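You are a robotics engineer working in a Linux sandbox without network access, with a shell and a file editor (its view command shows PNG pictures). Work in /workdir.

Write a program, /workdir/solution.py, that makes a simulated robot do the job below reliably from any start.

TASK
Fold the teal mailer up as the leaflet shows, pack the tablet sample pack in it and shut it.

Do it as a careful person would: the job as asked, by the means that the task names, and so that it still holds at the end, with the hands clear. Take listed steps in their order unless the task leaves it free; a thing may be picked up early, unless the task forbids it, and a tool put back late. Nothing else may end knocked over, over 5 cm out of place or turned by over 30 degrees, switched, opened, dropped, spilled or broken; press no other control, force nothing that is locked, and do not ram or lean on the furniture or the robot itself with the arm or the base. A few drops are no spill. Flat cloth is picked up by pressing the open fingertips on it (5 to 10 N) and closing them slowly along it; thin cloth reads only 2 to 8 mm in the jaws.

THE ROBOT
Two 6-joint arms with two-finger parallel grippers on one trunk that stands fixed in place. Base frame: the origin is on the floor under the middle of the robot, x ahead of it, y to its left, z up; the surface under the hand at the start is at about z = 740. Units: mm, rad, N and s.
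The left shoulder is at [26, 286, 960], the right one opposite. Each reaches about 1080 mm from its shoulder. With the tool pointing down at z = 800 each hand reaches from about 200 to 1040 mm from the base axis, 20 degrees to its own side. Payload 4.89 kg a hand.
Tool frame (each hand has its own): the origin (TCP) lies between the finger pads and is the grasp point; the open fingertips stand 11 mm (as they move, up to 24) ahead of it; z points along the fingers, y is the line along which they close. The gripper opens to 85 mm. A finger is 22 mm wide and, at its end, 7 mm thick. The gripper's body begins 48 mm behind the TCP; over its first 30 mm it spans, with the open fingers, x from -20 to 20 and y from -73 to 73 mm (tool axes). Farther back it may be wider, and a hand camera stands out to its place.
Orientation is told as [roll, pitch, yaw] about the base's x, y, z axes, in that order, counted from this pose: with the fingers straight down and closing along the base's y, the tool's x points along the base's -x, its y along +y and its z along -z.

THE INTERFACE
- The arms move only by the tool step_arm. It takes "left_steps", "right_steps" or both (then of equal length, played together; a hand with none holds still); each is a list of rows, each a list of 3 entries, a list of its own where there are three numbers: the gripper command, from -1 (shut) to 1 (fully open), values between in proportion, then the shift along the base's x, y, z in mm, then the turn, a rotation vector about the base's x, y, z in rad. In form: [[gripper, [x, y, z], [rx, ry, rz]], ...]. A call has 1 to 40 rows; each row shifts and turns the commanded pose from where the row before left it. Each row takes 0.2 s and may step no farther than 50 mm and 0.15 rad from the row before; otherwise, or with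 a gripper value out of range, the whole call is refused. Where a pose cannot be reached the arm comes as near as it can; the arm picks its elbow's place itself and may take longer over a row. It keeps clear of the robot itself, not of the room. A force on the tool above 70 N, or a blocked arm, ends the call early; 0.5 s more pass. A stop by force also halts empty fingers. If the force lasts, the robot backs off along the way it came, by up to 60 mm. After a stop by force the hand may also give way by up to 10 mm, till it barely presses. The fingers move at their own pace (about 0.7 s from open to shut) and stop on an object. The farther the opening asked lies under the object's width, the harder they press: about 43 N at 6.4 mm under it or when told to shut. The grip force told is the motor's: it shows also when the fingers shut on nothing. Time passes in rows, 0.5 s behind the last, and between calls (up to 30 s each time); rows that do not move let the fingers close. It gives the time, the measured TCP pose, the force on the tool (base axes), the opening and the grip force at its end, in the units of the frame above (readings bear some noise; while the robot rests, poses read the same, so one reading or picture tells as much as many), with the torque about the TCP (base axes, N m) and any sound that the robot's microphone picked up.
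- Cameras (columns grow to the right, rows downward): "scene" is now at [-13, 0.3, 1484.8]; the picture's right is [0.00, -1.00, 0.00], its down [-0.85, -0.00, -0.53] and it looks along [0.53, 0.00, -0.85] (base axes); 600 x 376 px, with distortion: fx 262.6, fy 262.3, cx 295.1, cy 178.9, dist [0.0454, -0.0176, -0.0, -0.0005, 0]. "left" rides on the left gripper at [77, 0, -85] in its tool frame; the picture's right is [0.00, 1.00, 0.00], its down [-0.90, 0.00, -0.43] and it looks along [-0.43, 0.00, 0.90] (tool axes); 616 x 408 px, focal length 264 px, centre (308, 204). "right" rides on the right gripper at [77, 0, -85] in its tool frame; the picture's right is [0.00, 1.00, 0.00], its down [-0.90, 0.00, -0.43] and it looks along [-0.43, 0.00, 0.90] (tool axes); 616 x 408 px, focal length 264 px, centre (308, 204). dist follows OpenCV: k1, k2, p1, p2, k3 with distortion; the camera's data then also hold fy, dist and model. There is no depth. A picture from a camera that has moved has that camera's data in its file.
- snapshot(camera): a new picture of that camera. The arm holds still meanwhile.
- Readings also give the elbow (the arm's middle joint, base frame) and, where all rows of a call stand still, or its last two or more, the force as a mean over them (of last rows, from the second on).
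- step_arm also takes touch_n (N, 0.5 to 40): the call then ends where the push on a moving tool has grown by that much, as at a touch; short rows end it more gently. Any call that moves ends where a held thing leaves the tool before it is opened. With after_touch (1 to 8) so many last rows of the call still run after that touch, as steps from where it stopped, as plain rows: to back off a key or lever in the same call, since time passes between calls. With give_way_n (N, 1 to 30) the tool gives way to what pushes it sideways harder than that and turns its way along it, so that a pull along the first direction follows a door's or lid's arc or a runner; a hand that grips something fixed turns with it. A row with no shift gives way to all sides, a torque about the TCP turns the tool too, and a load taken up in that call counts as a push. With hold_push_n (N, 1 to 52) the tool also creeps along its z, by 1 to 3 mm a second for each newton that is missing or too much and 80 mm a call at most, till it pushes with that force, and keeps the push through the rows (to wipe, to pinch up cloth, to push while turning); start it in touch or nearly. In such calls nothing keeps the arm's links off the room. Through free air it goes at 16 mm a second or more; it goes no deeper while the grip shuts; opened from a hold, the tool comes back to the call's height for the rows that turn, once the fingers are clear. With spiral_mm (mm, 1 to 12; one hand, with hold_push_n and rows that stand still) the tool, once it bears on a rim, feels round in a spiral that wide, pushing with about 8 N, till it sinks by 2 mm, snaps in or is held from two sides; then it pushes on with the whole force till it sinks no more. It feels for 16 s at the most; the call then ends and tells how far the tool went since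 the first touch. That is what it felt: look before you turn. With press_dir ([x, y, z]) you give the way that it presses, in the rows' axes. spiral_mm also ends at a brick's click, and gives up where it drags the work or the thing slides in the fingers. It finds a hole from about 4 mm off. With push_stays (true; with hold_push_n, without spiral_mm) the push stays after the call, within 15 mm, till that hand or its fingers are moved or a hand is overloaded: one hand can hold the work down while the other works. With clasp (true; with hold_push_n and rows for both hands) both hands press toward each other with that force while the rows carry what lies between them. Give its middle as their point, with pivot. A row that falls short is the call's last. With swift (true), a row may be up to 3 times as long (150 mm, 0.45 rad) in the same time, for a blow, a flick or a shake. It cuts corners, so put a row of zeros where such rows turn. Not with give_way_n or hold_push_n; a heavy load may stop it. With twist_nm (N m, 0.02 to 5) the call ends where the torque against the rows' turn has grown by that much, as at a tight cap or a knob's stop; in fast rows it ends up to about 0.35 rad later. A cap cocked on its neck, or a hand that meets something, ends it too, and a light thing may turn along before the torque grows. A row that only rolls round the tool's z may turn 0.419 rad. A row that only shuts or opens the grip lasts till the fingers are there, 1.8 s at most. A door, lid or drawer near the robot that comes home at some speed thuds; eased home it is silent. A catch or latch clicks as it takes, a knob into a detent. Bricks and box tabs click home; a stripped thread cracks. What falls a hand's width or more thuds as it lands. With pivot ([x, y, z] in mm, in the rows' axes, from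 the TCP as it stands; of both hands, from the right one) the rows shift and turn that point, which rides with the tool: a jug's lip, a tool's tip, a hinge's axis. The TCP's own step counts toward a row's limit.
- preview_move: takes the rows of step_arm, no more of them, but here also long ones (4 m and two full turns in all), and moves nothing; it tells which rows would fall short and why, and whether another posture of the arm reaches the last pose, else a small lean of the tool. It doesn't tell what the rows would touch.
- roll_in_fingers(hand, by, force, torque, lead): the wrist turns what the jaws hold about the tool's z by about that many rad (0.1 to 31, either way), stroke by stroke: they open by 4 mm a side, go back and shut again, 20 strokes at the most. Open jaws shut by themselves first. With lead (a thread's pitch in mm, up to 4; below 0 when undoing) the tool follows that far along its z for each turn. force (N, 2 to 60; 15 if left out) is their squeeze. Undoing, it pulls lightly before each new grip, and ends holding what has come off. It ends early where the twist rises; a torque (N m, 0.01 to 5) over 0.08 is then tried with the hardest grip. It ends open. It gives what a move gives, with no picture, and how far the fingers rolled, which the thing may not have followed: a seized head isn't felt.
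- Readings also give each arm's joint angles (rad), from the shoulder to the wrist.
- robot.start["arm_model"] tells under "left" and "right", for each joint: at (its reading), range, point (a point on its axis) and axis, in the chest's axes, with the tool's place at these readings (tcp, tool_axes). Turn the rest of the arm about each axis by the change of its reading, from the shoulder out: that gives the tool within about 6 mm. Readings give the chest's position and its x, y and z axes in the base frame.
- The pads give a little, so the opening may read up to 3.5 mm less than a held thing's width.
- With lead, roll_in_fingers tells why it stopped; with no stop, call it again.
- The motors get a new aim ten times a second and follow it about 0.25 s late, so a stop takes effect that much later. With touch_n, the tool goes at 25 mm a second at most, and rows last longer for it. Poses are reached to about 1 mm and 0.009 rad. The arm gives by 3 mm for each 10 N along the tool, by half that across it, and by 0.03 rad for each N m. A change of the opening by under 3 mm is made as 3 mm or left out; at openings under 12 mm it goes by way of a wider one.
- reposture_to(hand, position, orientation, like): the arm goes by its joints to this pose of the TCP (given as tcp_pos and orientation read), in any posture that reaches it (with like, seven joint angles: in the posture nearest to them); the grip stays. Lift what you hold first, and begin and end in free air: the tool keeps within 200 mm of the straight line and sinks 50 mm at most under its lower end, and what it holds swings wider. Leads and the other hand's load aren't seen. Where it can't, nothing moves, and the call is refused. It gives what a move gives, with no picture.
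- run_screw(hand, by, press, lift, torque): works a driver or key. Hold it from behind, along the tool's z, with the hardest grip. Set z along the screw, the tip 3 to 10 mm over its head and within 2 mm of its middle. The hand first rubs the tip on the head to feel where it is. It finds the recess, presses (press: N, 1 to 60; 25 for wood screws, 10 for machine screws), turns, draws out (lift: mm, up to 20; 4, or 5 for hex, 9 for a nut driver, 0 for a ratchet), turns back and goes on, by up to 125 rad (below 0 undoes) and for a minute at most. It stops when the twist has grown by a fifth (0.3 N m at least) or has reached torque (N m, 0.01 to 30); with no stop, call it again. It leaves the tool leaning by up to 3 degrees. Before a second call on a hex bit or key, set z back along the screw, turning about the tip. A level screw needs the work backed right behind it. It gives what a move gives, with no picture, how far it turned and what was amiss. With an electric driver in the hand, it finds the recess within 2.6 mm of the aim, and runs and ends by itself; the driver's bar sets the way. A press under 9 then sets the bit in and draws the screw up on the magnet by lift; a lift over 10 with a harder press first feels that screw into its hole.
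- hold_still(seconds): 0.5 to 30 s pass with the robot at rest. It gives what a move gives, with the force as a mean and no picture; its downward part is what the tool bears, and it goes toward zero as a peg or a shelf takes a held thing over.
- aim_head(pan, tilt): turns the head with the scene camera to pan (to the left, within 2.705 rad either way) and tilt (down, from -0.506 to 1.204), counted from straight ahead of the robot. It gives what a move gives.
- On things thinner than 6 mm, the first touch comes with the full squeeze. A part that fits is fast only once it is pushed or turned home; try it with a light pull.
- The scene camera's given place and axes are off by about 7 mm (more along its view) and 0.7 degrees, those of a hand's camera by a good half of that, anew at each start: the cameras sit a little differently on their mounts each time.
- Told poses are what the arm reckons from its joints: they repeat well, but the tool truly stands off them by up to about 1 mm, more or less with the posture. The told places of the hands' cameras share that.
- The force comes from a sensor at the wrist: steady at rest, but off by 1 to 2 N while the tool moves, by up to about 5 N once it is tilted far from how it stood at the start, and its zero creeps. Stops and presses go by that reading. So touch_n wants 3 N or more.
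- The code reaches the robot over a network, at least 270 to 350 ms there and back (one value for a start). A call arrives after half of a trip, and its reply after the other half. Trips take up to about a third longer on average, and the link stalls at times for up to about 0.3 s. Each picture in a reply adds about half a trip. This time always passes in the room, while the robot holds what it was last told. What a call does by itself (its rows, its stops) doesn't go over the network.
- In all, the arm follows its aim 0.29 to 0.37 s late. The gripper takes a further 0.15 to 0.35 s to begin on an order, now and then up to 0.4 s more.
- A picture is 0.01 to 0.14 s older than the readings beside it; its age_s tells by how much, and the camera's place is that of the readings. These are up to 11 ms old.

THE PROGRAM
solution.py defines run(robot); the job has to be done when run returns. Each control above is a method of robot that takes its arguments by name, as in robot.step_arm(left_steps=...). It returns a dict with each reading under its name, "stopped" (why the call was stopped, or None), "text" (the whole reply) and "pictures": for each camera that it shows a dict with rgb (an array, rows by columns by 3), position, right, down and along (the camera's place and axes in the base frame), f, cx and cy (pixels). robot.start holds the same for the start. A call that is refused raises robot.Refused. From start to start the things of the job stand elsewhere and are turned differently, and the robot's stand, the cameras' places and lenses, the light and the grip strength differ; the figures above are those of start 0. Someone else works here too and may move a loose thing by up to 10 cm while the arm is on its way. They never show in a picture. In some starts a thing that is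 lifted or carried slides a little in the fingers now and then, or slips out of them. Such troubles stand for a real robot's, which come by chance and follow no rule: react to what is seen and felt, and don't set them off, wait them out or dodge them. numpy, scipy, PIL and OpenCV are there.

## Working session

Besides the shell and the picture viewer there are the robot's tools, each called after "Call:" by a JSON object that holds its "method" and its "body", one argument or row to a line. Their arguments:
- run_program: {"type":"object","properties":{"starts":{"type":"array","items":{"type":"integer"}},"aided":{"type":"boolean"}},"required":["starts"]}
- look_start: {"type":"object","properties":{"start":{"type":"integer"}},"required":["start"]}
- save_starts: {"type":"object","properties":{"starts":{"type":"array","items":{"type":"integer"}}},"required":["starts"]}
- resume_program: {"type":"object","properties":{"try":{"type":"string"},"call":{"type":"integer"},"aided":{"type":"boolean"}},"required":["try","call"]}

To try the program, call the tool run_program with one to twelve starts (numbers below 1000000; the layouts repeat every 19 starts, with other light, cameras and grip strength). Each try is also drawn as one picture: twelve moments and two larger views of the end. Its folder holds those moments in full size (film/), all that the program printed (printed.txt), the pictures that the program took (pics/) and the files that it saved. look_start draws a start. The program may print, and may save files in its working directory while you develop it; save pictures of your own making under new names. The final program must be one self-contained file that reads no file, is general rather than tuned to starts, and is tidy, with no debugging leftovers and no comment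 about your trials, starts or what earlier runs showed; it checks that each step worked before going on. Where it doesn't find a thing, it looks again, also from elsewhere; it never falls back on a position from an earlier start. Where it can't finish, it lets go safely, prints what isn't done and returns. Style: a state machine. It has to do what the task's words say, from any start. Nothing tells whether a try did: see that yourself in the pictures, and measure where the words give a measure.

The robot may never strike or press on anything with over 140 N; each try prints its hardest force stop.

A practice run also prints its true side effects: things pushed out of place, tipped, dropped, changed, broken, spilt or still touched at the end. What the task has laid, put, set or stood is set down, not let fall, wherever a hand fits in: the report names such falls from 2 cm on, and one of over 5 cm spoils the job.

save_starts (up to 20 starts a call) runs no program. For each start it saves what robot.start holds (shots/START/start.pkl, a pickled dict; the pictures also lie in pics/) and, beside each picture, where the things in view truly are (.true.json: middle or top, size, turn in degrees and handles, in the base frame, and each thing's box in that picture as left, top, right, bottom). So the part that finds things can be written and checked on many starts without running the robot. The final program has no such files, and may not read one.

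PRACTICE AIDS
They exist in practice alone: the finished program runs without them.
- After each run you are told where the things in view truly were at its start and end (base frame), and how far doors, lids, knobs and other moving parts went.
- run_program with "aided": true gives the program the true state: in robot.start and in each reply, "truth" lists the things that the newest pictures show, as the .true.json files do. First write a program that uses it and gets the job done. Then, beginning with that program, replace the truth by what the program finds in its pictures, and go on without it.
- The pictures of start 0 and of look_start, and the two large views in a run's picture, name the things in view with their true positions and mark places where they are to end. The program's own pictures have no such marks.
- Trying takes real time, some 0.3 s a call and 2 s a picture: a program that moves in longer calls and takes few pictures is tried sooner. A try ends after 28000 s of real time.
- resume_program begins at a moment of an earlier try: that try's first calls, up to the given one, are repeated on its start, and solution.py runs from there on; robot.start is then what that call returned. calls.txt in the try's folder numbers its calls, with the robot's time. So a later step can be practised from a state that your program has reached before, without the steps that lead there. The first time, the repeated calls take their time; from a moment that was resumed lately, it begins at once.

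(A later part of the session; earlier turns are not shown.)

```bash
cd /workdir; sed -i "s/lid=T\['teal mailer lid'\]; v=.*/v=np.array([-np.sin(np.radians(m['yaw'])),np.cos(np.radians(m['yaw']))])/" tmp/geo.py; python3 tmp/geo.py
```

```text
0 [462.0, -131.0, 741.0] [186.0, 113.0, 3.0] -58.0 liddir 32 | pack [451.0, 106.0, 754.0] [110.0, 52.0, 28.0] -131.0 | chest [0.0, -0.2, 960.0] f 262.6 264.5 (408, 616, 3) [-1.3000e+01  3.0000e-01  1.4848e+03]
1 [445.0, -94.0, 741.0] [186.0, 113.0, 3.0] 177.0 liddir -93 | pack [346.0, 159.0, 754.0] [110.0, 52.0, 28.0] 46.0 | chest [-0.1, 0.1, 959.9] f 312.1 264.5 (408, 616, 3) [ -17.    -5.8 1481. ]
2 [414.0, -125.0, 741.0] [186.0, 113.0, 3.0] -172.0 liddir -82 | pack [405.0, 59.0, 754.0] [110.0, 52.0, 28.0] -151.0 | chest [0.1, -0.1, 959.9] f 288.6 264.5 (408, 616, 3) [ -16.8    1.9 1481.1]
3 [708.0, -123.0, 741.0] [186.0, 113.0, 3.0] -41.0 liddir 49 | pack [656.0, 158.0, 754.0] [110.0, 52.0, 28.0] -104.0 | chest [0.2, 0.1, 960.0] f 250.1 264.5 (408, 616, 3) [  -2.8    4.5 1497.5]
4 [410.0, -225.0, 741.0] [186.0, 113.0, 3.0] 20.0 liddir 110 | pack [315.0, 179.0, 754.0] [110.0, 52.0, 28.0] -128.0 | chest [-0.2, 0.0, 960.0] f 289.2 264.5 (408, 616, 3) [ -17.5   -3.9 1480.5]
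5 [475.0, -153.0, 741.0] [186.0, 113.0, 3.0] 128.0 liddir -142 | pack [423.0, 146.0, 754.0] [110.0, 52.0, 28.0] -2.0 | chest [0.1, 0.1, 960.0] f 279.1 264.5 (408, 616, 3) [ -13.2    1.6 1484.6]
6 [514.0, -219.0, 741.0] [186.0, 113.0, 3.0] -126.0 liddir -36 | pack [580.0, 124.0, 754.0] [110.0, 52.0, 28.0] -137.0 | chest [-0.1, 0.1, 960.1] f 250.7 264.5 (408, 616, 3) [  -8.2   -3.7 1490.2]
7 [457.0, -170.0, 741.0] [186.0, 113.0, 3.0] -108.0 liddir -18 | pack [594.0, 111.0, 754.0] [110.0, 52.0, 28.0] 74.0 | chest [0.1, 0.1, 959.9] f 262.3 264.5 (408, 616, 3) [ -12.1  -12.1 1486.8]
8 [422.0, -116.0, 741.0] [186.0, 113.0, 3.0] 151.0 liddir -119 | pack [385.0, 111.0, 754.0] [110.0, 52.0, 28.0] 145.0 | chest [0.1, 0.0, 960.0] f 273.0 264.5 (408, 616, 3) [ -18.1  -15.7 1481.4]
9 [416.0, -155.0, 741.0] [186.0, 113.0, 3.0] -73.0 liddir 17 | pack [496.0, 113.0, 754.0] [110.0, 52.0, 28.0] 18.0 | chest [0.2, 0.0, 960.0] f 287.0 264.5 (408, 616, 3) [ -17.2  -19.1 1483.2]
10 [399.0, -222.0, 741.0] [186.0, 113.0, 3.0] -79.0 liddir 11 | pack [402.0, 102.0, 754.0] [110.0, 52.0, 28.0] 131.0 | chest [0.3, -0.1, 960.0] f 279.3 264.5 (408, 616, 3) [ -16.2  -12.6 1482.7]
11 [472.0, -124.0, 741.0] [186.0, 113.0, 3.0] -54.0 liddir 36 | pack [439.0, 252.0, 754.0] [110.0, 52.0, 28.0] -119.0 | chest [-0.1, 0.1, 959.9] f 246.8 264.5 (408, 616, 3) [ -14.3   12.3 1484.5]
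12 [592.0, -79.0, 741.0] [186.0, 113.0, 3.0] -7.0 liddir 83 | pack [735.0, 254.0, 754.0] [110.0, 52.0, 28.0] 100.0 | chest [-0.1, 0.1, 960.0] f 314.9 264.5 (408, 616, 3) [  -4.7    2.3 1494.6]
13 [405.0, -184.0, 741.0] [186.0, 113.0, 3.0] -149.0 liddir -59 | pack [553.0, 48.0, 754.0] [110.0, 52.0, 28.0] -144.0 | chest [0.1, 0.1, 960.0] f 261.6 264.5 (408, 616, 3) [ -15.8  -18.6 1484.3]
14 [411.0, -198.0, 741.0] [186.0, 113.0, 3.0] -10.0 liddir 80 | pack [400.0, 134.0, 754.0] [110.0, 52.0, 28.0] 39.0 | chest [-0.1, 0.0, 959.9] f 268.1 264.5 (408, 616, 3) [ -14.5   -9.9 1483.9]
15 [455.0, -92.0, 741.0] [186.0, 113.0, 3.0] 156.0 liddir -114 | pack [522.0, 81.0, 754.0] [110.0, 52.0, 28.0] -174.0 | chest [-0.0, 0.0, 960.1] f 249.1 264.5 (408, 616, 3) [ -13.7    3.7 1484.1]
16 [500.0, -203.0, 741.0] [186.0, 113.0, 3.0] -31.0 liddir 59 | pack [427.0, 134.0, 754.0] [110.0, 52.0, 28.0] -51.0 | chest [-0.1, -0.0, 960.2] f 304.4 264.5 (408, 616, 3) [ -12.   -10.8 1486.7]
17 [377.0, -1.0, 741.0] [186.0, 113.0, 3.0] 165.0 liddir -105 | pack [447.0, 173.0, 754.0] [110.0, 52.0, 28.0] 9.0 | chest [0.1, -0.0, 959.9] f 236.5 264.5 (408, 616, 3) [ -21.6   19.6 1479.4]
18 [420.0, -144.0, 741.0] [186.0, 113.0, 3.0] -125.0 liddir -35 | pack [575.0, 94.0, 754.0] [110.0, 52.0, 28.0] -133.0 | chest [-0.1, -0.2, 959.9] f 234.8 264.5 (408, 616, 3) [ -13.1    3.  1484.8]
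--- 1
tablet sample pack {'name': 'tablet sample pack', 'centre': [346.0, 159.0, 754.0], 'size': [110.0, 52.0, 28.0], 'yaw': 46.0, 'tilt': 0, 'foot_top_z': [740.0, 768.0]}
teal mailer {'centre': array([0., 0.])} [186.0, 113.0, 3.0] None None 
teal mailer back wall {'centre': array([-0.4, 84.1]), 'pivot': array([ 0.1, 56.1])} None -0.0 [90.0, 0.0] [1.   0.01]
teal mailer inside {'top': array([-0.2,  4. ])} [142.0, 86.0] None None 
teal mailer left back ear {'centre': array([-115.4,   81.1]), 'pivot': array([-90.5,  83.4]), 'handles': array([-135.2,   77. ])} None 0.0 [90.0, 0.0] [-0.01  1.  ]
teal mailer left inner wall {'centre': array([-182.2,   -1.5]), 'pivot': array([-155.2,   -1.1]), 'handles': array([-201.2,   -1.5])} None 0.0 [90.0, 0.0] [-0.01  1.  ]
teal mailer left lid wing {'centre': array([-102.9,  166.8]), 'pivot': array([-82.7, 163.9]), 'handles': array([-121.5,  178.9])} None 0.0 [90.0, 0.0] [-0.01  1.  ]
teal mailer left outer wall {'centre': array([-121.1,   -1.3]), 'pivot': array([-93.1,  -0.9])} None -0.0 [90.0, 0.0] [-0.01  1.  ]
teal mailer left wall top {'centre': array([-152.1,   -2. ]), 'pivot': array([-148.1,   -1.8])} None 0.0 [90.0, 0.0] [-0.01  1.  ]
teal mailer lid {'centre': array([ -0.7, 166.2]), 'pivot': array([ -0.8, 111.1])} None -0.0 [90.0, 0.0] [1.   0.01]
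teal mailer right back ear {'centre': array([113.8,  83.1]), 'pivot': array([89.7, 84.8]), 'handles': array([134. ,  79.1])} None 0.0 [90.0, 0.0] [ 0.01 -1.  ]
teal mailer right lid wing {'centre': array([101.3, 168.5]), 'pivot': array([ 80.5, 165.4]), 'handles': array([118.7, 180.5])} None 0.0 [90.0, 0.0] [ 0.01 -1.  ]
teal mailer tuck flap {'centre': array([ -1.8, 245.2]), 'pivot': array([ -1.6, 221.2]), 'handles': array([ -1.7, 261.3])} None -0.0 [90.0, 0.0] [1.   0.01]
--- 2
mailer leaflet {'centre': array([-390.4,   45.8])} [420.0, 193.0, 265.0] None None 
tablet sample pack {'name': 'tablet sample pack', 'centre': [405.0, 59.0, 754.0], 'size': [110.0, 52.0, 28.0], 'yaw': -151.0, 'tilt': 0, 'foot_top_z': [740.0, 768.0]}
teal mailer {'centre': array([0., 0.])} [186.0, 113.0, 3.0] None None 
teal mailer back wall {'centre': array([-0.3, 83.9]), 'pivot': array([-0.1, 56.6])} None -0.0 [90.0, 0.0] [1. 0.]
teal mailer front wall {'centre': array([  0.3, -83.9]), 'pivot': array([  0.1, -56.6])} None 0.0 [90.0, 0.0] [-1. -0.]
teal mailer inside {'top': array([-0.4,  4.1])} [142.0, 86.0] None None 
teal mailer left back ear {'centre': array([-115.7,   81.9]), 'pivot': array([-90.1,  84.4]), 'handles': array([-134.4,   78.5])} None 0.0 [90.0, 0.0] [-0.  1.]
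teal mailer left front ear {'centre': array([-114.6,  -82.9]), 'pivot': array([-89.8, -85.3]), 'handles': array([-134.3,  -79.1])} None -0.0 [90.0, 0.0] [-0.  1.]
teal mailer left inner wall {'centre': array([-182.9,   -0.6]), 'pivot': array([-155.6,   -0.4]), 'handles': array([-202.1,   -0.9])} None 0.0 [90.0, 0.0] [-0.  1.]
teal mailer left lid wing {'centre': array([-102.8,  166.9]), 'pivot': array([-83. , 164.1]), 'handles': array([-120.2,  179.5])} None 0.0 [90.0, 0.0] [-0.  1.]
teal mailer left outer wall {'centre': array([-1.212e+02, -1.000e-01]), 'pivot': array([-93.9,   0.1])} None -0.0 [90.0, 0.0] [-0.  1.]
teal mailer left wall top {'centre': array([-152.6,   -0.8]), 'pivot': array([-148.5,   -0.3])} None 0.0 [90.0, 0.0] [-0.  1.]
teal mailer lid {'centre': array([ -0.8, 166.7]), 'pivot': array([ -0.5, 111.2])} None -0.0 [90.0, 0.0] [1. 0.]
teal mailer right lid wing {'centre': array([101.3, 167.5]), 'pivot': array([ 81.7, 164.2]), 'handles': array([119.2, 180.2])} None 0.0 [90.0, 0.0] [ 0. -1.]
teal mailer tuck flap {'centre': array([ -1. , 244.5]), 'pivot': array([ -1.2, 221.3]), 'handles': array([ -0.7, 260.6])} None -0.0 [90.0, 0.0] [1. 0.]
--- 7
tablet sample pack {'name': 'tablet sample pack', 'centre': [594.0, 111.0, 754.0], 'size': [110.0, 52.0, 28.0], 'yaw': 74.0, 'tilt': 0, 'foot_top_z': [740.0, 768.0]}
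teal mailer {'centre': array([0., 0.])} [186.0, 113.0, 3.0] None None 
teal mailer back wall {'centre': array([-1.3, 84.8]), 'pivot': array([-0.5, 56.6])} None -0.0 [90.0, 0.0] [1.   0.01]
teal mailer inside {'top': array([-0.3,  4.1])} [142.0, 86.0] None None 
teal mailer left inner wall {'centre': array([-182.5,   -1.5]), 'pivot': array([-155.3,   -1. ]), 'handles': array([-201.5,   -1.3])} None 0.0 [90.0, 0.0] [-0.01  1.  ]
teal mailer left lid wing {'centre': array([-103.7,  167.1]), 'pivot': array([-83.8, 164.1]), 'handles': array([-121.3,  179.3])} None 0.0 [90.0, 0.0] [-0.01  1.  ]
teal mailer lid {'centre': array([ -1.6, 166.7]), 'pivot': array([ -0.7, 112.3])} None -0.0 [90.0, 0.0] [1.   0.01]
teal mailer right back ear {'centre': array([113.5,  84.2]), 'pivot': array([88.9, 85.7]), 'handles': array([133.7,  80.3])} None 0.0 [90.0, 0.0] [ 0.01 -1.  ]
teal mailer right inner wall {'centre': array([182.2,   2.4]), 'pivot': array([155.,   2.]), 'handles': array([201.1,   2.3])} None 0.0 [90.0, 0.0] [ 0.01 -1.  ]
teal mailer right lid wing {'centre': array([100.6, 169.4]), 'pivot': array([ 80.6, 166. ]), 'handles': array([117.8, 181.3])} None 0.0 [90.0, 0.0] [ 0.01 -1.  ]
teal mailer right outer wall {'centre': array([120.5,   1.3]), 'pivot': array([93.3,  0.9])} None -0.0 [90.0, 0.0] [ 0.01 -1.  ]
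teal mailer right wall top {'centre': array([151.8,   2. ]), 'pivot': array([147.7,   1.7])} None 0.0 [90.0, 0.0] [ 0.01 -1.  ]
teal mailer tuck flap {'centre': array([ -1.9, 245.4]), 'pivot': array([ -1.5, 221.4]), 'handles': array([ -2.1, 262.2])} None -0.0 [90.0, 0.0] [1.   0.01]
--- 12
tablet sample pack {'name': 'tablet sample pack', 'centre': [735.0, 254.0, 754.0], 'size': [110.0, 52.0, 28.0], 'yaw': 100.0, 'tilt': 0, 'foot_top_z': [740.0, 768.0], 'box': [601, 221, 616, 260]}
teal mailer {'centre': array([0., 0.])} [186.0, 113.0, 3.0] None None 
teal mailer back wall {'centre': array([-0.3, 84.6]), 'pivot': array([ 0.1, 56.4])} None -0.0 [90.0, 0.0] [1. 0.]
teal mailer front wall {'centre': array([  0.2, -83.6]), 'pivot': array([  0.9, -56.3])} None 0.0 [90.0, 0.0] [-1. -0.]
teal mailer inside {'top': array([0.5, 4.1])} [142.0, 86.0] None None 
teal mailer left front ear {'centre': array([-113.8,  -82.5]), 'pivot': array([-89.4, -84.5]), 'handles': array([-133.4,  -78.8])} None -0.0 [90.0, 0.0] [-0.  1.]
teal mailer left outer wall {'centre': array([-120.8,   -0.7]), 'pivot': array([-92.7,  -0.3])} None -0.0 [90.0, 0.0] [-0.  1.]
teal mailer left wall top {'centre': array([-151.1,   -0.4]), 'pivot': array([-148.1,   -0. ])} None 0.0 [90.0, 0.0] [-0.  1.]
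teal mailer right front ear {'centre': array([114.9, -82.6]), 'pivot': array([ 91. , -84.5]), 'handles': array([134.5, -78.2])} None -0.0 [90.0, 0.0] [ 0. -1.]
teal mailer right inner wall {'centre': array([182.3,   0.2]), 'pivot': array([ 1.552e+02, -1.000e-01]), 'handles': array([201.4,   0.6])} None 0.0 [90.0, 0.0] [ 0. -1.]
teal mailer right outer wall {'centre': array([121.8,   0.9]), 'pivot': array([93.6,  0.4])} None -0.0 [90.0, 0.0] [ 0. -1.]
teal mailer right wall top {'centre': array([152.1,   0.5]), 'pivot': array([149.1,   0.2])} None 0.0 [90.0, 0.0] [ 0. -1.]
teal mailer tuck flap {'centre': array([2.000e-01, 2.448e+02]), 'pivot': array([1.000e-01, 2.207e+02]), 'handles': array([2.00e-01, 2.61e+02])} None -0.0 [90.0, 0.0] [1. 0.]
{'red plug', 'teal mailer', 'green plug', 'yellow plug', 'teal mailer right inner wall', 'teal mailer left back ear', 'teal mailer left lid wing', 'teal mailer right back ear', 'teal mailer left inner wall', 'teal mailer left front ear', 'teal mailer left outer wall', 'teal mailer tuck flap', 'teal mailer right wall top', 'teal mailer inside', 'teal mailer right lid wing', 'teal mailer left wall top', 'teal mailer right front ear', 'mailer leaflet', 'teal mailer front wall', 'teal mailer right outer wall', 'blue plug', 'teal mailer back wall', 'tablet sample pack', 'teal mailer lid'}
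```

```bash
cd /workdir; cat > lib0.py <<'E'
import numpy as np, cv2, pickle
from scipy.spatial.transform import Rotation as Rot
R0=np.diag([-1.,1.,-1.])
def ori2R(o): return Rot.from_euler('xyz',o).as_matrix()@R0
def R2ori(R): return Rot.from_matrix(R@R0.T).as_euler('xyz')
def unit(v): v=np.asarray(v,float); return v/np.linalg.norm(v)
def frame(z,x):
    z=unit(z); x=np.asarray(x,float); x=unit(x-z*(x@z)); return np.column_stack([x,np.cross(z,x),z])
class Bot:
    def __init__(s,robot):
        s.r=robot; s.last=robot.start; s.p={};s.R={};s.g={};s.n=0
        for h in('left','right'):
            s.sync(h); s.g[h]=np.clip(s.last[h+'_gripper_width']/42.5-1,-1,1)
    def sync(s,h):
        s.p[h]=np.array(s.last[h+'_tcp_pos'],float); s.R[h]=ori2R(s.last[h+'_orientation'])
    def rows(s,h,way,step=40,turn=0.14):
        out=[];p=s.p[h];R=s.R[h];g=s.g[h]
        for w in way:
            p1=np.asarray(w[0],float) if w[0] is not None else p
            R1=w[1] if len(w)>1 and w[1] is not None else R
            g=w[2] if len(w)>2 and w[2] is not None else g
            rv=Rot.from_matrix(R1@R.T).as_rotvec()
            n=max(1,int(np.ceil(max(np.linalg.norm(p1-p)/step,np.linalg.norm(rv)/turn))))
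            out+=[[float(g),((p1-p)/n).tolist(),(rv/n).tolist()]]*n
            p,R=p1,R1
        s.p[h],s.R[h],s.g[h]=p,R,g
        return out
    def go(s,left=None,right=None,step=40,turn=0.14,**kw):
        rs={h:s.rows(h,w,step,turn) for h,w in(('left',left),('right',right)) if w}
        n=max(len(v) for v in rs.values())
        for h in rs: rs[h]+=[[float(s.g[h]),[0,0,0],[0,0,0]]]*(n-len(rs[h]))
        for i in range(0,n,40):
            s.last=s.r.step_arm(**{h+'_steps':v[i:i+40] for h,v in rs.items()},**kw)
            if s.last['stopped']:
                print('stopped',s.last['stopped'])
                for h in rs: s.sync(h)
                break
        return s.last
    def snap(s,c,name=None):
        r=s.r.snapshot(camera=c); p=r['pictures'][c]
        if name: pickle.dump(r,open(name+'.pkl','wb'))
        return r
E
cat lib0.py > solution.py; cat >> solution.py <<'E'
def run(robot):
    b=Bot(robot)
    print(robot.start.keys())
    print(robot.start.get('truth'))
    # leaflet
    R=Rot.from_euler('y',-50,degrees=True).as_matrix()@R0
    r=b.go(left=[([500,250,1050],)],right=[([560,-60,1000],R)])
    print(r['text']); print(r.keys(), r['pictures'].keys())
    b.snap('right','s1')
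    r=b.go(right=[([640,-60,1000],R)])
    b.snap('right','s2')
    r=b.go(right=[([620,-60,930],R)])
    b.snap('right','s3')
    R=Rot.from_euler('y',25.5,degrees=True).as_matrix()@R0
    r=b.go(right=[([500,-100,1050],R),([500,-100,1000],R)])
    b.snap('right','s4')
    r=b.go(right=[([520,-220,850],R)])
    b.snap('right','s5')
    r=b.go(right=[([440,-200,850],R)])
    b.snap('right','s6')
    r=b.go(right=[([440,-50,850],R)])
    b.snap('right','s7')
    r=b.go(right=[([600,-30,850],R)])
    b.snap('right','s8')
    print(r['text'])
E
```

```text
(no output)
```

Call:
{"method": "run_program", "body": {
  "starts": [0],
  "aided": true
}}

```text
start 0: the program ran to its end; ended at 20 s after 16 calls; force stops 0; side effects: none; picture: runs/002_start0/film.png
truly, at the start (base frame, mm): teal mailer middle [462.0, -131.0, 741.0], turned -58.0 degrees; tablet sample pack middle [451.0, 106.0, 754.0], turned -131.0 degrees; teal mailer inside top [465.0, -129.0, 743.0], turned -58.0 degrees; teal mailer left lid wing middle [549.0, 45.0, 741.0], turned to 0.0 degrees (shut 90.0, open 0.0); teal mailer tuck flap middle [669.0, 0.0, 741.0], turned to -0.0 degrees (shut 90.0, open 0.0); teal mailer right inner wall middle [559.0, -285.0, 741.0], turned to 0.0 degrees (shut 90.0, open 0.0); teal mailer right wall top middle [543.0, -260.0, 741.0], turned to 0.0 degrees (shut 90.0, open 0.0); teal mailer lid middle [602.0, -42.0, 741.0], turned to -0.0 degrees (shut 90.0, open 0.0); yellow plug middle [470.0, -544.0, 747.0], turned 0.0 degrees; teal mailer right front ear middle [453.0, -272.0, 741.0], turned to -0.0 degrees (shut 90.0, open 0.0); teal mailer right outer wall middle [526.0, -234.0, 741.0], turned to -0.0 degrees (shut 90.0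, open 0.0); teal mailer left back ear middle [470.0, 10.0, 741.0], turned to 0.0 degrees (shut 90.0, open 0.0); teal mailer right back ear middle [593.0, -184.0, 741.0], turned to 0.0 degrees (shut 90.0, open 0.0); green plug middle [390.0, -544.0, 747.0], turned 0.0 degrees; red plug middle [430.0, -588.0, 747.0], turned 0.0 degrees; teal mailer back wall middle [533.0, -86.0, 741.0], turned to -0.0 degrees (shut 90.0, open 0.0)
truly, at the end (base frame, mm): teal mailer middle [462.0, -131.0, 741.0], turned -58.0 degrees; tablet sample pack middle [451.0, 106.0, 754.0], turned -131.0 degrees; teal mailer inside top [465.0, -129.0, 743.0], turned -58.0 degrees; teal mailer lid middle [602.0, -42.0, 741.0], turned to -0.0 degrees (shut 90.0, open 0.0); teal mailer tuck flap middle [669.0, 0.0, 741.0], turned to -0.0 degrees (shut 90.0, open 0.0); teal mailer back wall middle [533.0, -86.0, 741.0], turned to -0.0 degrees (shut 90.0, open 0.0); teal mailer left lid wing middle [549.0, 45.0, 741.0], turned to 0.0 degrees (shut 90.0, open 0.0); teal mailer right lid wing middle [658.0, -128.0, 741.0], turned to 0.0 degrees (shut 90.0, open 0.0); teal mailer left back ear middle [470.0, 10.0, 741.0], turned to 0.0 degrees (shut 90.0, open 0.0); teal mailer right back ear middle [593.0, -184.0, 741.0], turned to 0.0 degrees (shut 90.0, open 0.0); teal mailer left outer wall middle [397.0, -29.0, 741.0], turned to -0.0 degrees (shut 90.0, open 0.0); teal mailer right outer wall middle [526.0, -234.0, 741.0], turned to -0.0 degrees (shut 90.0, open 0.0); teal mailer left wall top middle [381.0, -3.0, 741.0], turned to 0.0 degrees (shut 90.0, open 0.0); mailer leaflet middle [843.0, -129.0, 873.0], turned -81.0 degrees; teal mailer right wall top middle [543.0, -260.0, 741.0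], turned to 0.0 degrees (shut 90.0, open 0.0); teal mailer left inner wall middle [364.0, 23.0, 741.0], turned to 0.0 degrees (shut 90.0, open 0.0)
truly, parts that move: teal mailer left lid wing turns from 90 (shut) to 0 (open) degrees: 0 at the start, 0 to 0 on the way, 0 at the end; teal mailer tuck flap turns from 90 (shut) to 0 (open) degrees: -0 at the start, -0 to -0 on the way, -0 at the end; teal mailer right inner wall turns from 90 (shut) to 0 (open) degrees: 0 at the start, 0 to 0 on the way, 0 at the end; teal mailer right wall top turns from 90 (shut) to 0 (open) degrees: 0 at the start, 0 to 0 on the way, 0 at the end; teal mailer lid turns from 90 (shut) to 0 (open) degrees: -0 at the start, -0 to -0 on the way, -0 at the end; teal mailer right front ear turns from 90 (shut) to 0 (open) degrees: -0 at the start, -0 to -0 on the way, -0 at the end; teal mailer right outer wall turns from 90 (shut) to 0 (open) degrees: -0 at the start, -0 to -0 on the way, -0 at the end; teal mailer left back ear turns from 90 (shut) to 0 (open) degrees: 0 at the start, 0 to 0 on the way, 0 at the end
, 747.0], 'size': [19.0, 14.0, 47.0], 'yaw': 0.0, 'tilt': 90, 'foot_top_z': [740.0, 754.0]}, {'name': 'teal mailer back wall', 'centre': [533.0, -86.0, 741.0], 'moves': 'turns', 'axis': [0.53, -0.85, 0.0], 'pivot': [509.0, -101.0, 741.0], 'now': -0.0, 'shut_open': [90.0, 0.0]}]
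t: 2.7
left_tcp_pos: [500.2, 249.5, 1049.9]
left_orientation: [0.0, -0.002, 0.0]
left_contact_force: [0.1, -0.4, 0.0]
left_ft_torque: [0.08, -0.02, 0.0]
left_gripper_width: 85.0
left_grip_force: 0.2
left_joint angles: [0.082, -0.068, 0.0, 1.876, 1.81, 1.571, 0.082]
left_elbow: [30.9, 415.0, 1384.1]
right_tcp_pos: [559.8, -60.0, 1000.0]
right_orientation: [-0.002, -0.869, -0.002]
right_contact_force: [-0.1, -0.7, 0.1]
right_ft_torque: [0.07, -0.03, 0.16]
right_gripper_width: 85.0
right_grip_force: 0.1
right_joint angles: [0.569, 0.279, 0.0, 2.096, 3.159, 1.998, 0.393]
right_elbow: [154.7, -351.1, 1369.0]
left joints allow a turn about the tool's z of: [3.142, -2.967]
right joints allow a turn about the tool's z of: [2.618, -3.316]
chest position: [0.0, -0.1, 960.0]
chest axes: [[1.0, 0.0001, 0.0], [-0.0001, 1.0, -0.0001], [0.0, 0.0001, 1.0]]
head pan, tilt: [0.003, 1.014]
dict_keys(['stopped', 'text', 't', 'left_tcp_pos', 'left_orientation', 'left_contact_force', 'left_ft_torque', 'left_gripper_width', 'left_grip_force', 'left_joint angles', 'left_elbow', 'right_tcp_pos', 'right_orientation', 'right_contact_force', 'right_ft_torque', 'right_gripper_width', 'right_grip_force', 'right_joint angles', 'right_elbow', "left joints allow a turn about the tool's z of", "right joints allow a turn about the tool's z of", 'chest position', 'chest axes', 'head pan, tilt', 'truth', 'pictures']) dict_keys([])
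t: 19.2
left_tcp_pos: [500.3, 249.4, 1049.9]
left_orientation: [0.0, -0.002, 0.0]
left_contact_force: [0.2, -0.2, -0.4]
left_ft_torque: [0.04, 0.04, 0.0]
left_gripper_width: 85.0
left_grip_force: 0.0
left_joint angles: [0.082, -0.068, 0.0, 1.876, 1.81, 1.571, 0.082]
left_elbow: [30.9, 415.0, 1384.1]
right_tcp_pos: [600.3, -30.3, 850.1]
right_orientation: [0.0, 0.443, -0.002]
right_contact_force: [-0.8, -0.4, 0.2]
right_ft_torque: [0.06, -0.08, -0.04]
right_gripper_width: 85.0
right_grip_force: 0.1
right_joint angles: [0.365, 0.756, 0.0, 1.236, 1.574, 1.417, 0.333]
right_elbow: [330.1, -308.8, 1269.1]
right joints allow a turn about the tool's z of: [2.618, -3.316]
chest position: [0.0, -0.2, 960.0]
chest axes: [[1.0, 0.0, 0.0], [0.0, 1.0, 0.0], [0.0, 0.0, 1.0]]
head pan, tilt: [0.005, 1.014]
```

```bash
cd /workdir; ls -R runs/002_start0; cat runs/002_start0/calls.txt; cd runs/002_start0; python3 -c "
import cv2,numpy as np,pickle
I=[pickle.load(open(f's{i}.pkl','rb'))['pictures']['right']['rgb'][:,:,::-1] for i in range(1,9)]
cv2.imwrite('/workdir/tmp/a.png',np.vstack([np.hstack([cv2.resize(i,None,fx=1.5,fy=1.5) for i in [I[0],I[1]]]),np.hstack([cv2.resize(i,None,fx=1.5,fy=1.5) for i in [I[2],I[3]]])])[::-1,::-1])
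cv2.imwrite('/workdir/tmp/b.png',np.vstack([np.hstack([cv2.resize(i,None,fx=1.5,fy=1.5) for i in [I[4],I[5]]]),np.hstack([cv2.resize(i,None,fx=1.5,fy=1.5) for i in [I[6],I[7]]])])[::-1,::-1])
"
```

```text
runs/002_start0:
calls.txt
film
film.png
pics
printed.txt
s1.pkl
s2.pkl
s3.pkl
s4.pkl
s5.pkl
s6.pkl
s7.pkl
s8.pkl
solution.py

runs/002_start0/film:
00_0s.png
01_0s.png
02_6s.png
03_6s.png
04_6s.png
05_13s.png
06_13s.png
07_19s.png
08_19s.png
09_19s.png
10_20s.png
11_20s.png

runs/002_start0/pics:
000_left.json
000_left.png
000_right.json
000_right.png
000_scene.json
000_scene.png
002_right.json
002_right.png
004_right.json
004_right.png
007_right.json
007_right.png
009_right.json
009_right.png
012_right.json
012_right.png
014_right.json
014_right.png
016_right.json
016_right.png
019_right.json
019_right.png
1 2.7 s step_arm
2 3.0 s snapshot
3 4.5 s step_arm
4 4.8 s snapshot
5 6.3 s step_arm
6 6.6 s snapshot
7 10.1 s step_arm
8 10.4 s snapshot
9 12.5 s step_arm
10 12.8 s snapshot
11 14.6 s step_arm
12 14.9 s snapshot
13 16.8 s step_arm
14 17.1 s snapshot
15 19.2 s step_arm
16 19.5 s snapshot
```

View /workdir/tmp/a.png

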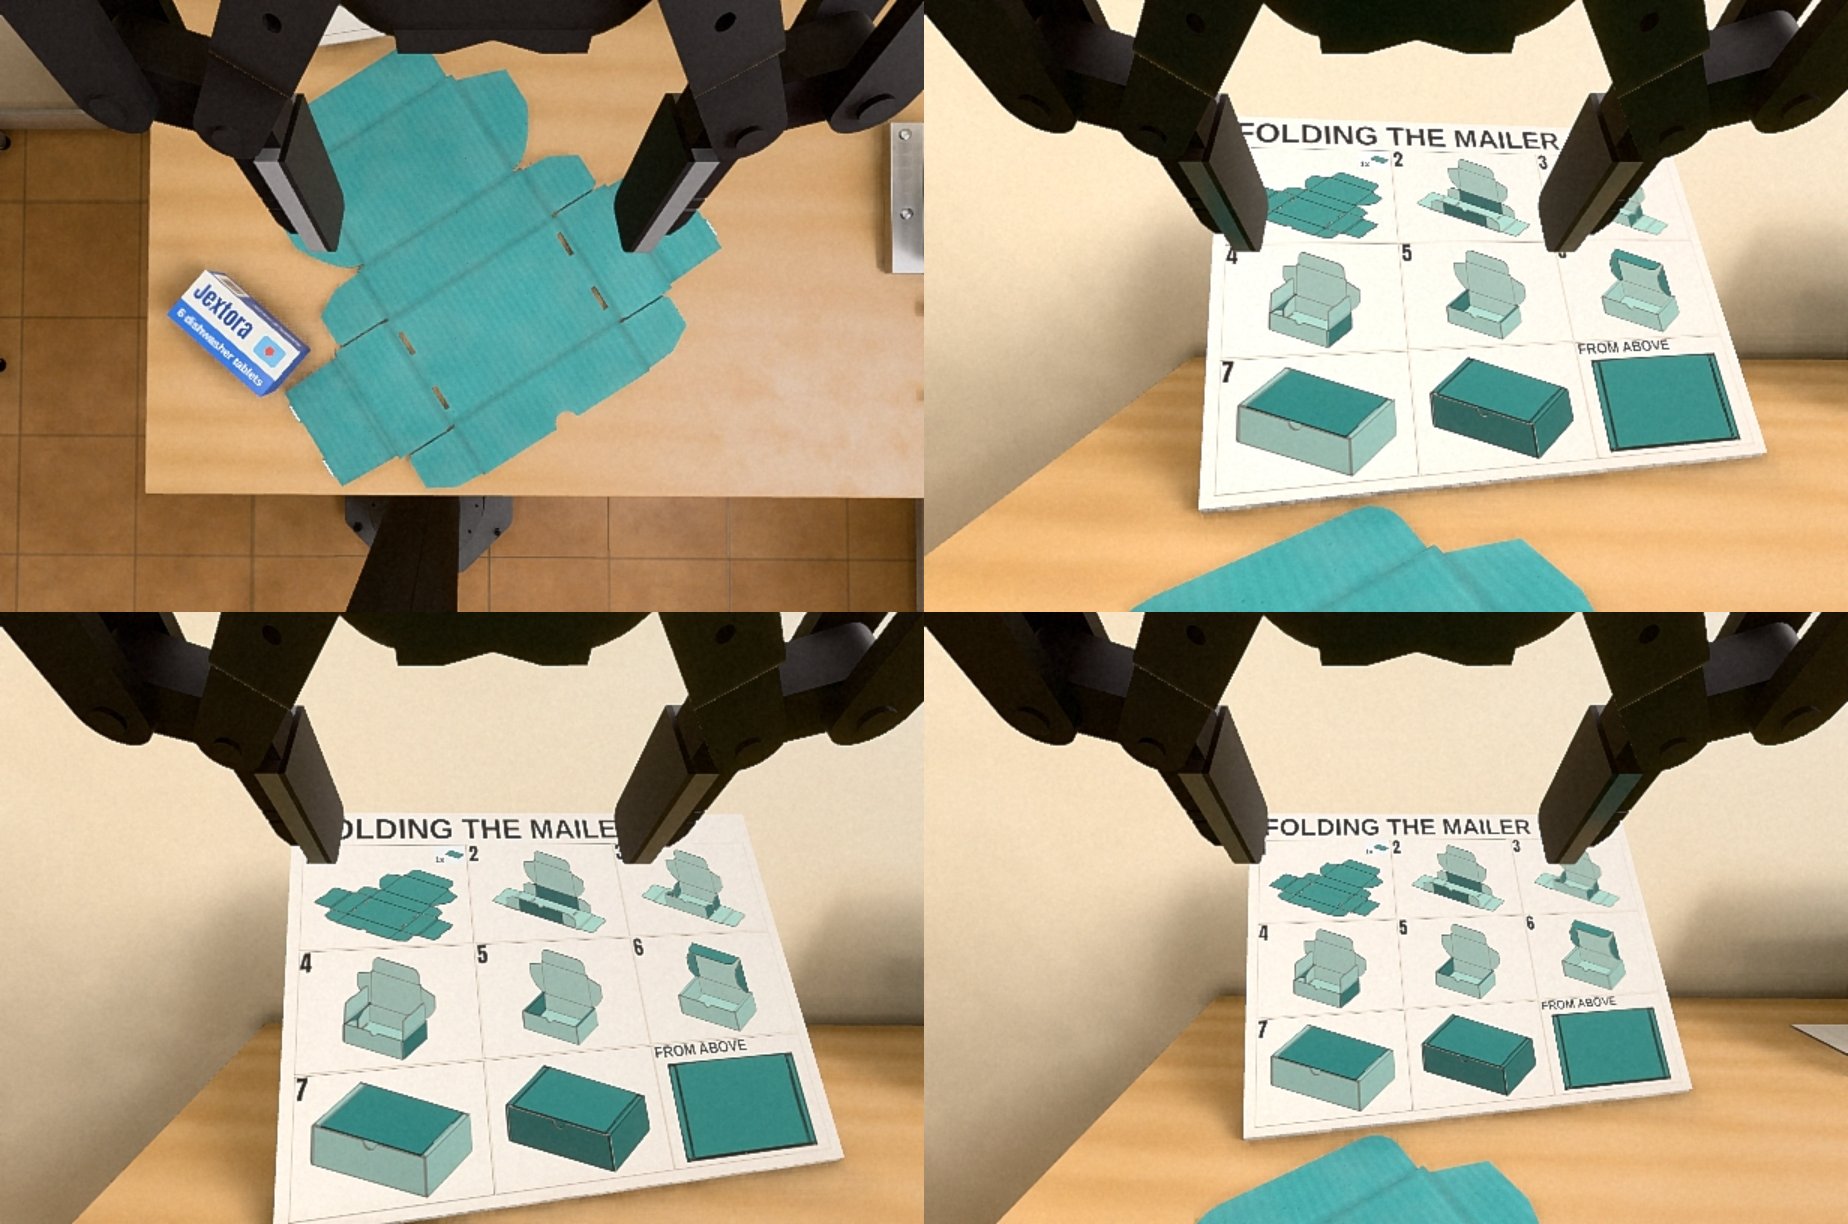

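View /workdir/tmp/b.png

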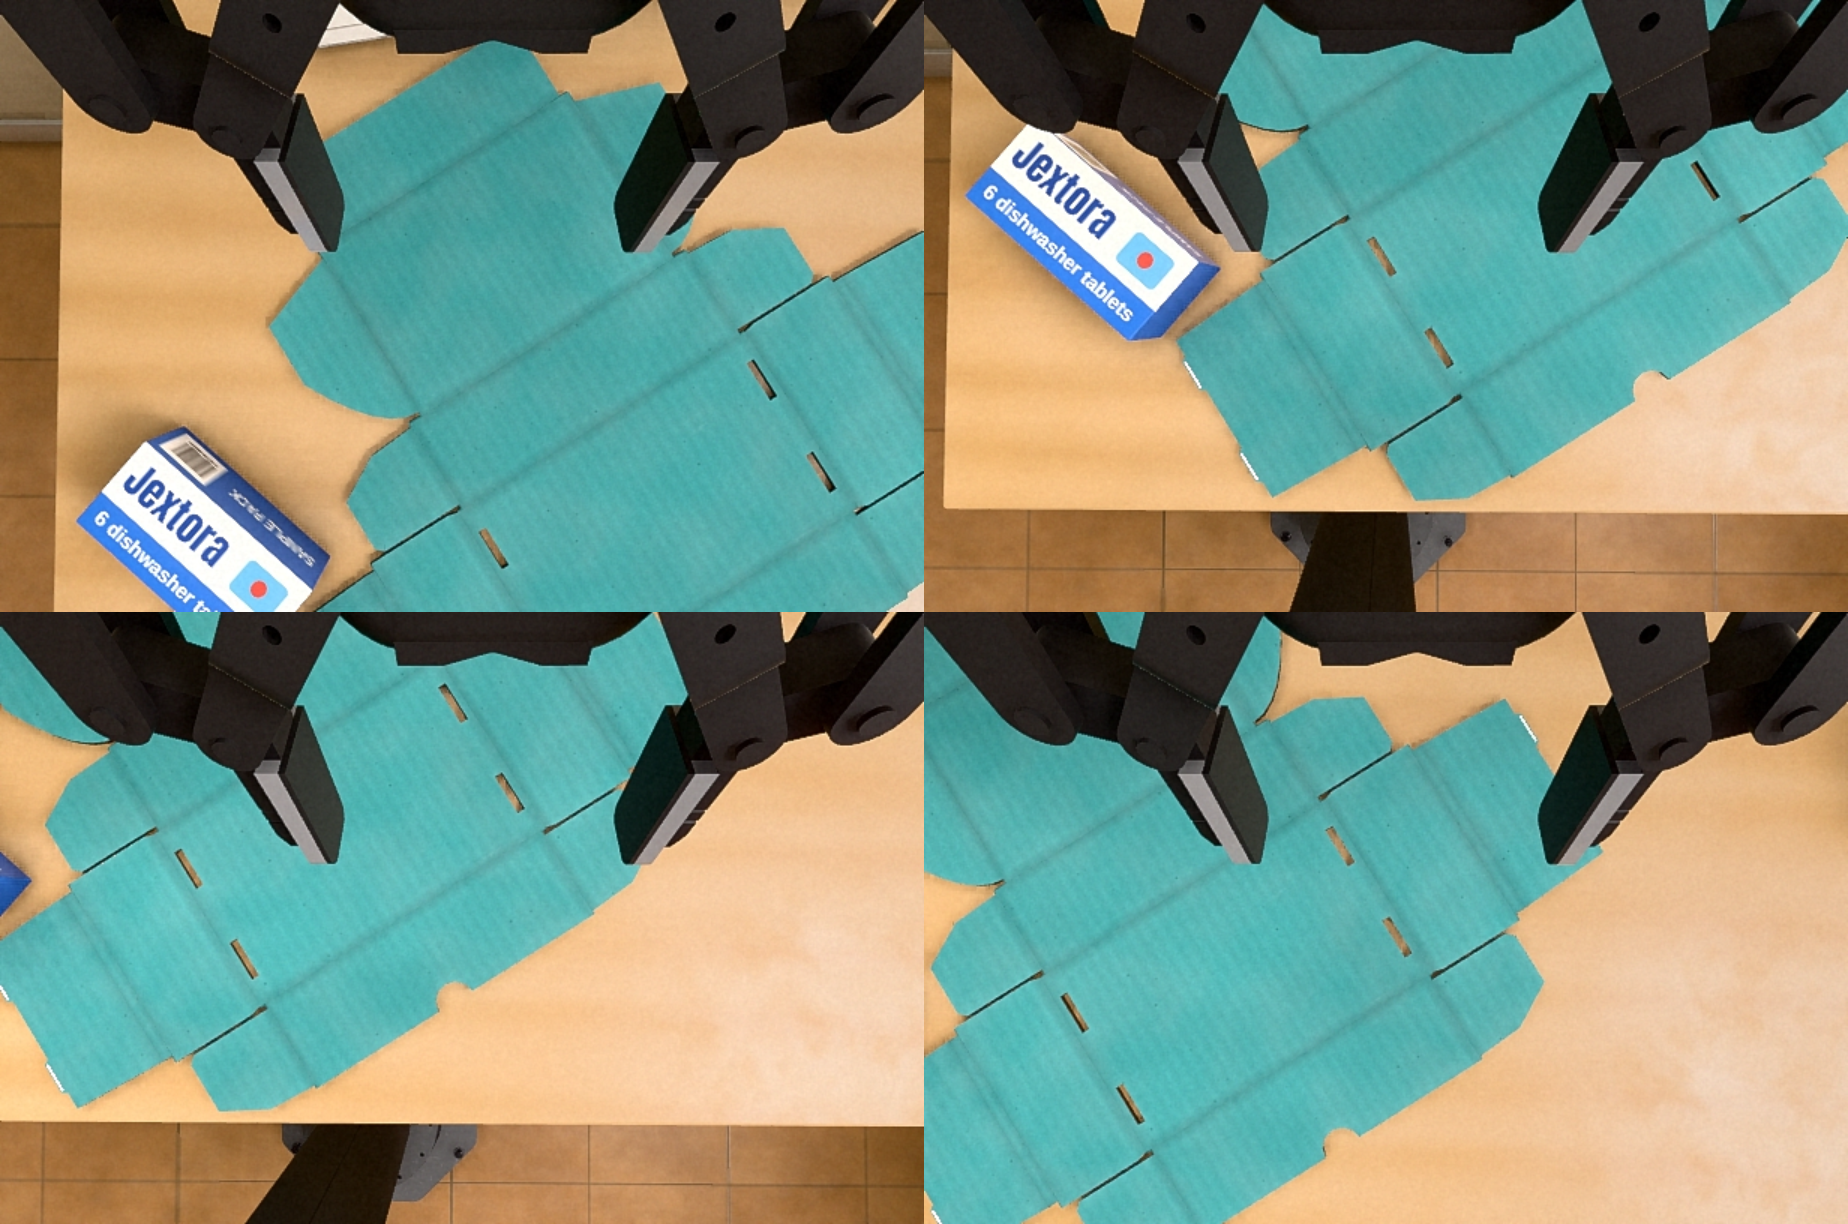

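View /workdir/runs/002_start0/film.png

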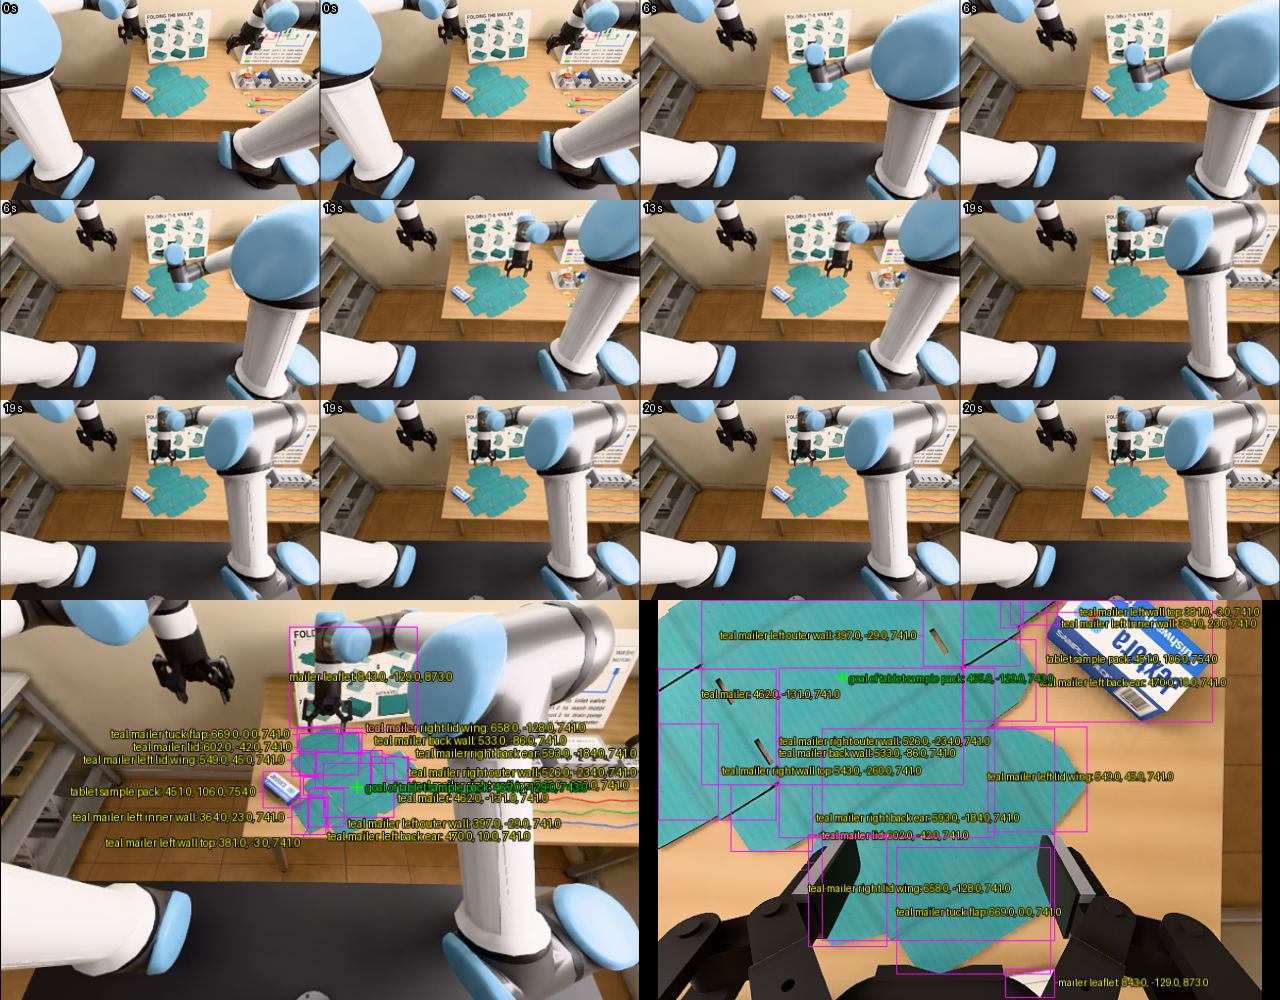

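```bash
cd /workdir; cat > tmp/ortho.py <<'E'
import cv2,numpy as np,pickle
def proj(p,X):
    d=X-np.array(p['position']); z=d@p['along']; x=d@p['right']/z; y=d@p['down']/z
    return p['f']*x+p['cx'],p['f']*y+p['cy']
yaw=np.radians(-57.9);c=np.array([461.6,-131.0])
S=3
u,v=np.meshgrid(np.arange(-230,230,1/S),np.arange(290,-130,-1/S))
X=np.stack([c[0]+u*np.cos(yaw)-v*np.sin(yaw),c[1]+u*np.sin(yaw)+v*np.cos(yaw),u*0+743],-1)
for i in (4,5,6,7,8):
    p=pickle.load(open(f'runs/002_start0/s{i}.pkl','rb'))['pictures']['right']
    a,b=proj(p,X)
    im=cv2.remap(p['rgb'][:,:,::-1].copy(),a.astype('f4'),b.astype('f4'),cv2.INTER_CUBIC)
    cv2.imwrite(f'tmp/oraw{i}.png',im)
    for x in range(-220,230,20):
        cv2.line(im,((x+230)*S,0),((x+230)*S,2000),(0,0,0),1); cv2.putText(im,str(x),((x+230)*S,12),0,.4,(0,0,255),1)
    for y in range(-120,290,20):
        cv2.line(im,(0,(290-y)*S),(2000,(290-y)*S),(0,0,0),1); cv2.putText(im,str(y),(0,(290-y)*S),0,.4,(0,0,255),1)
    cv2.imwrite(f'tmp/o{i}.png',im)
I=pickle.load(open(f'runs/002_start0/s2.pkl','rb'))['pictures']['right']['rgb'][::-1,::-1,::-1]
cv2.imwrite('tmp/c.png',cv2.resize(I[130:408,180:570],None,fx=4,fy=4,interpolation=cv2.INTER_CUBIC))
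E
python3 tmp/ortho.py
```

```text
(no output)
```

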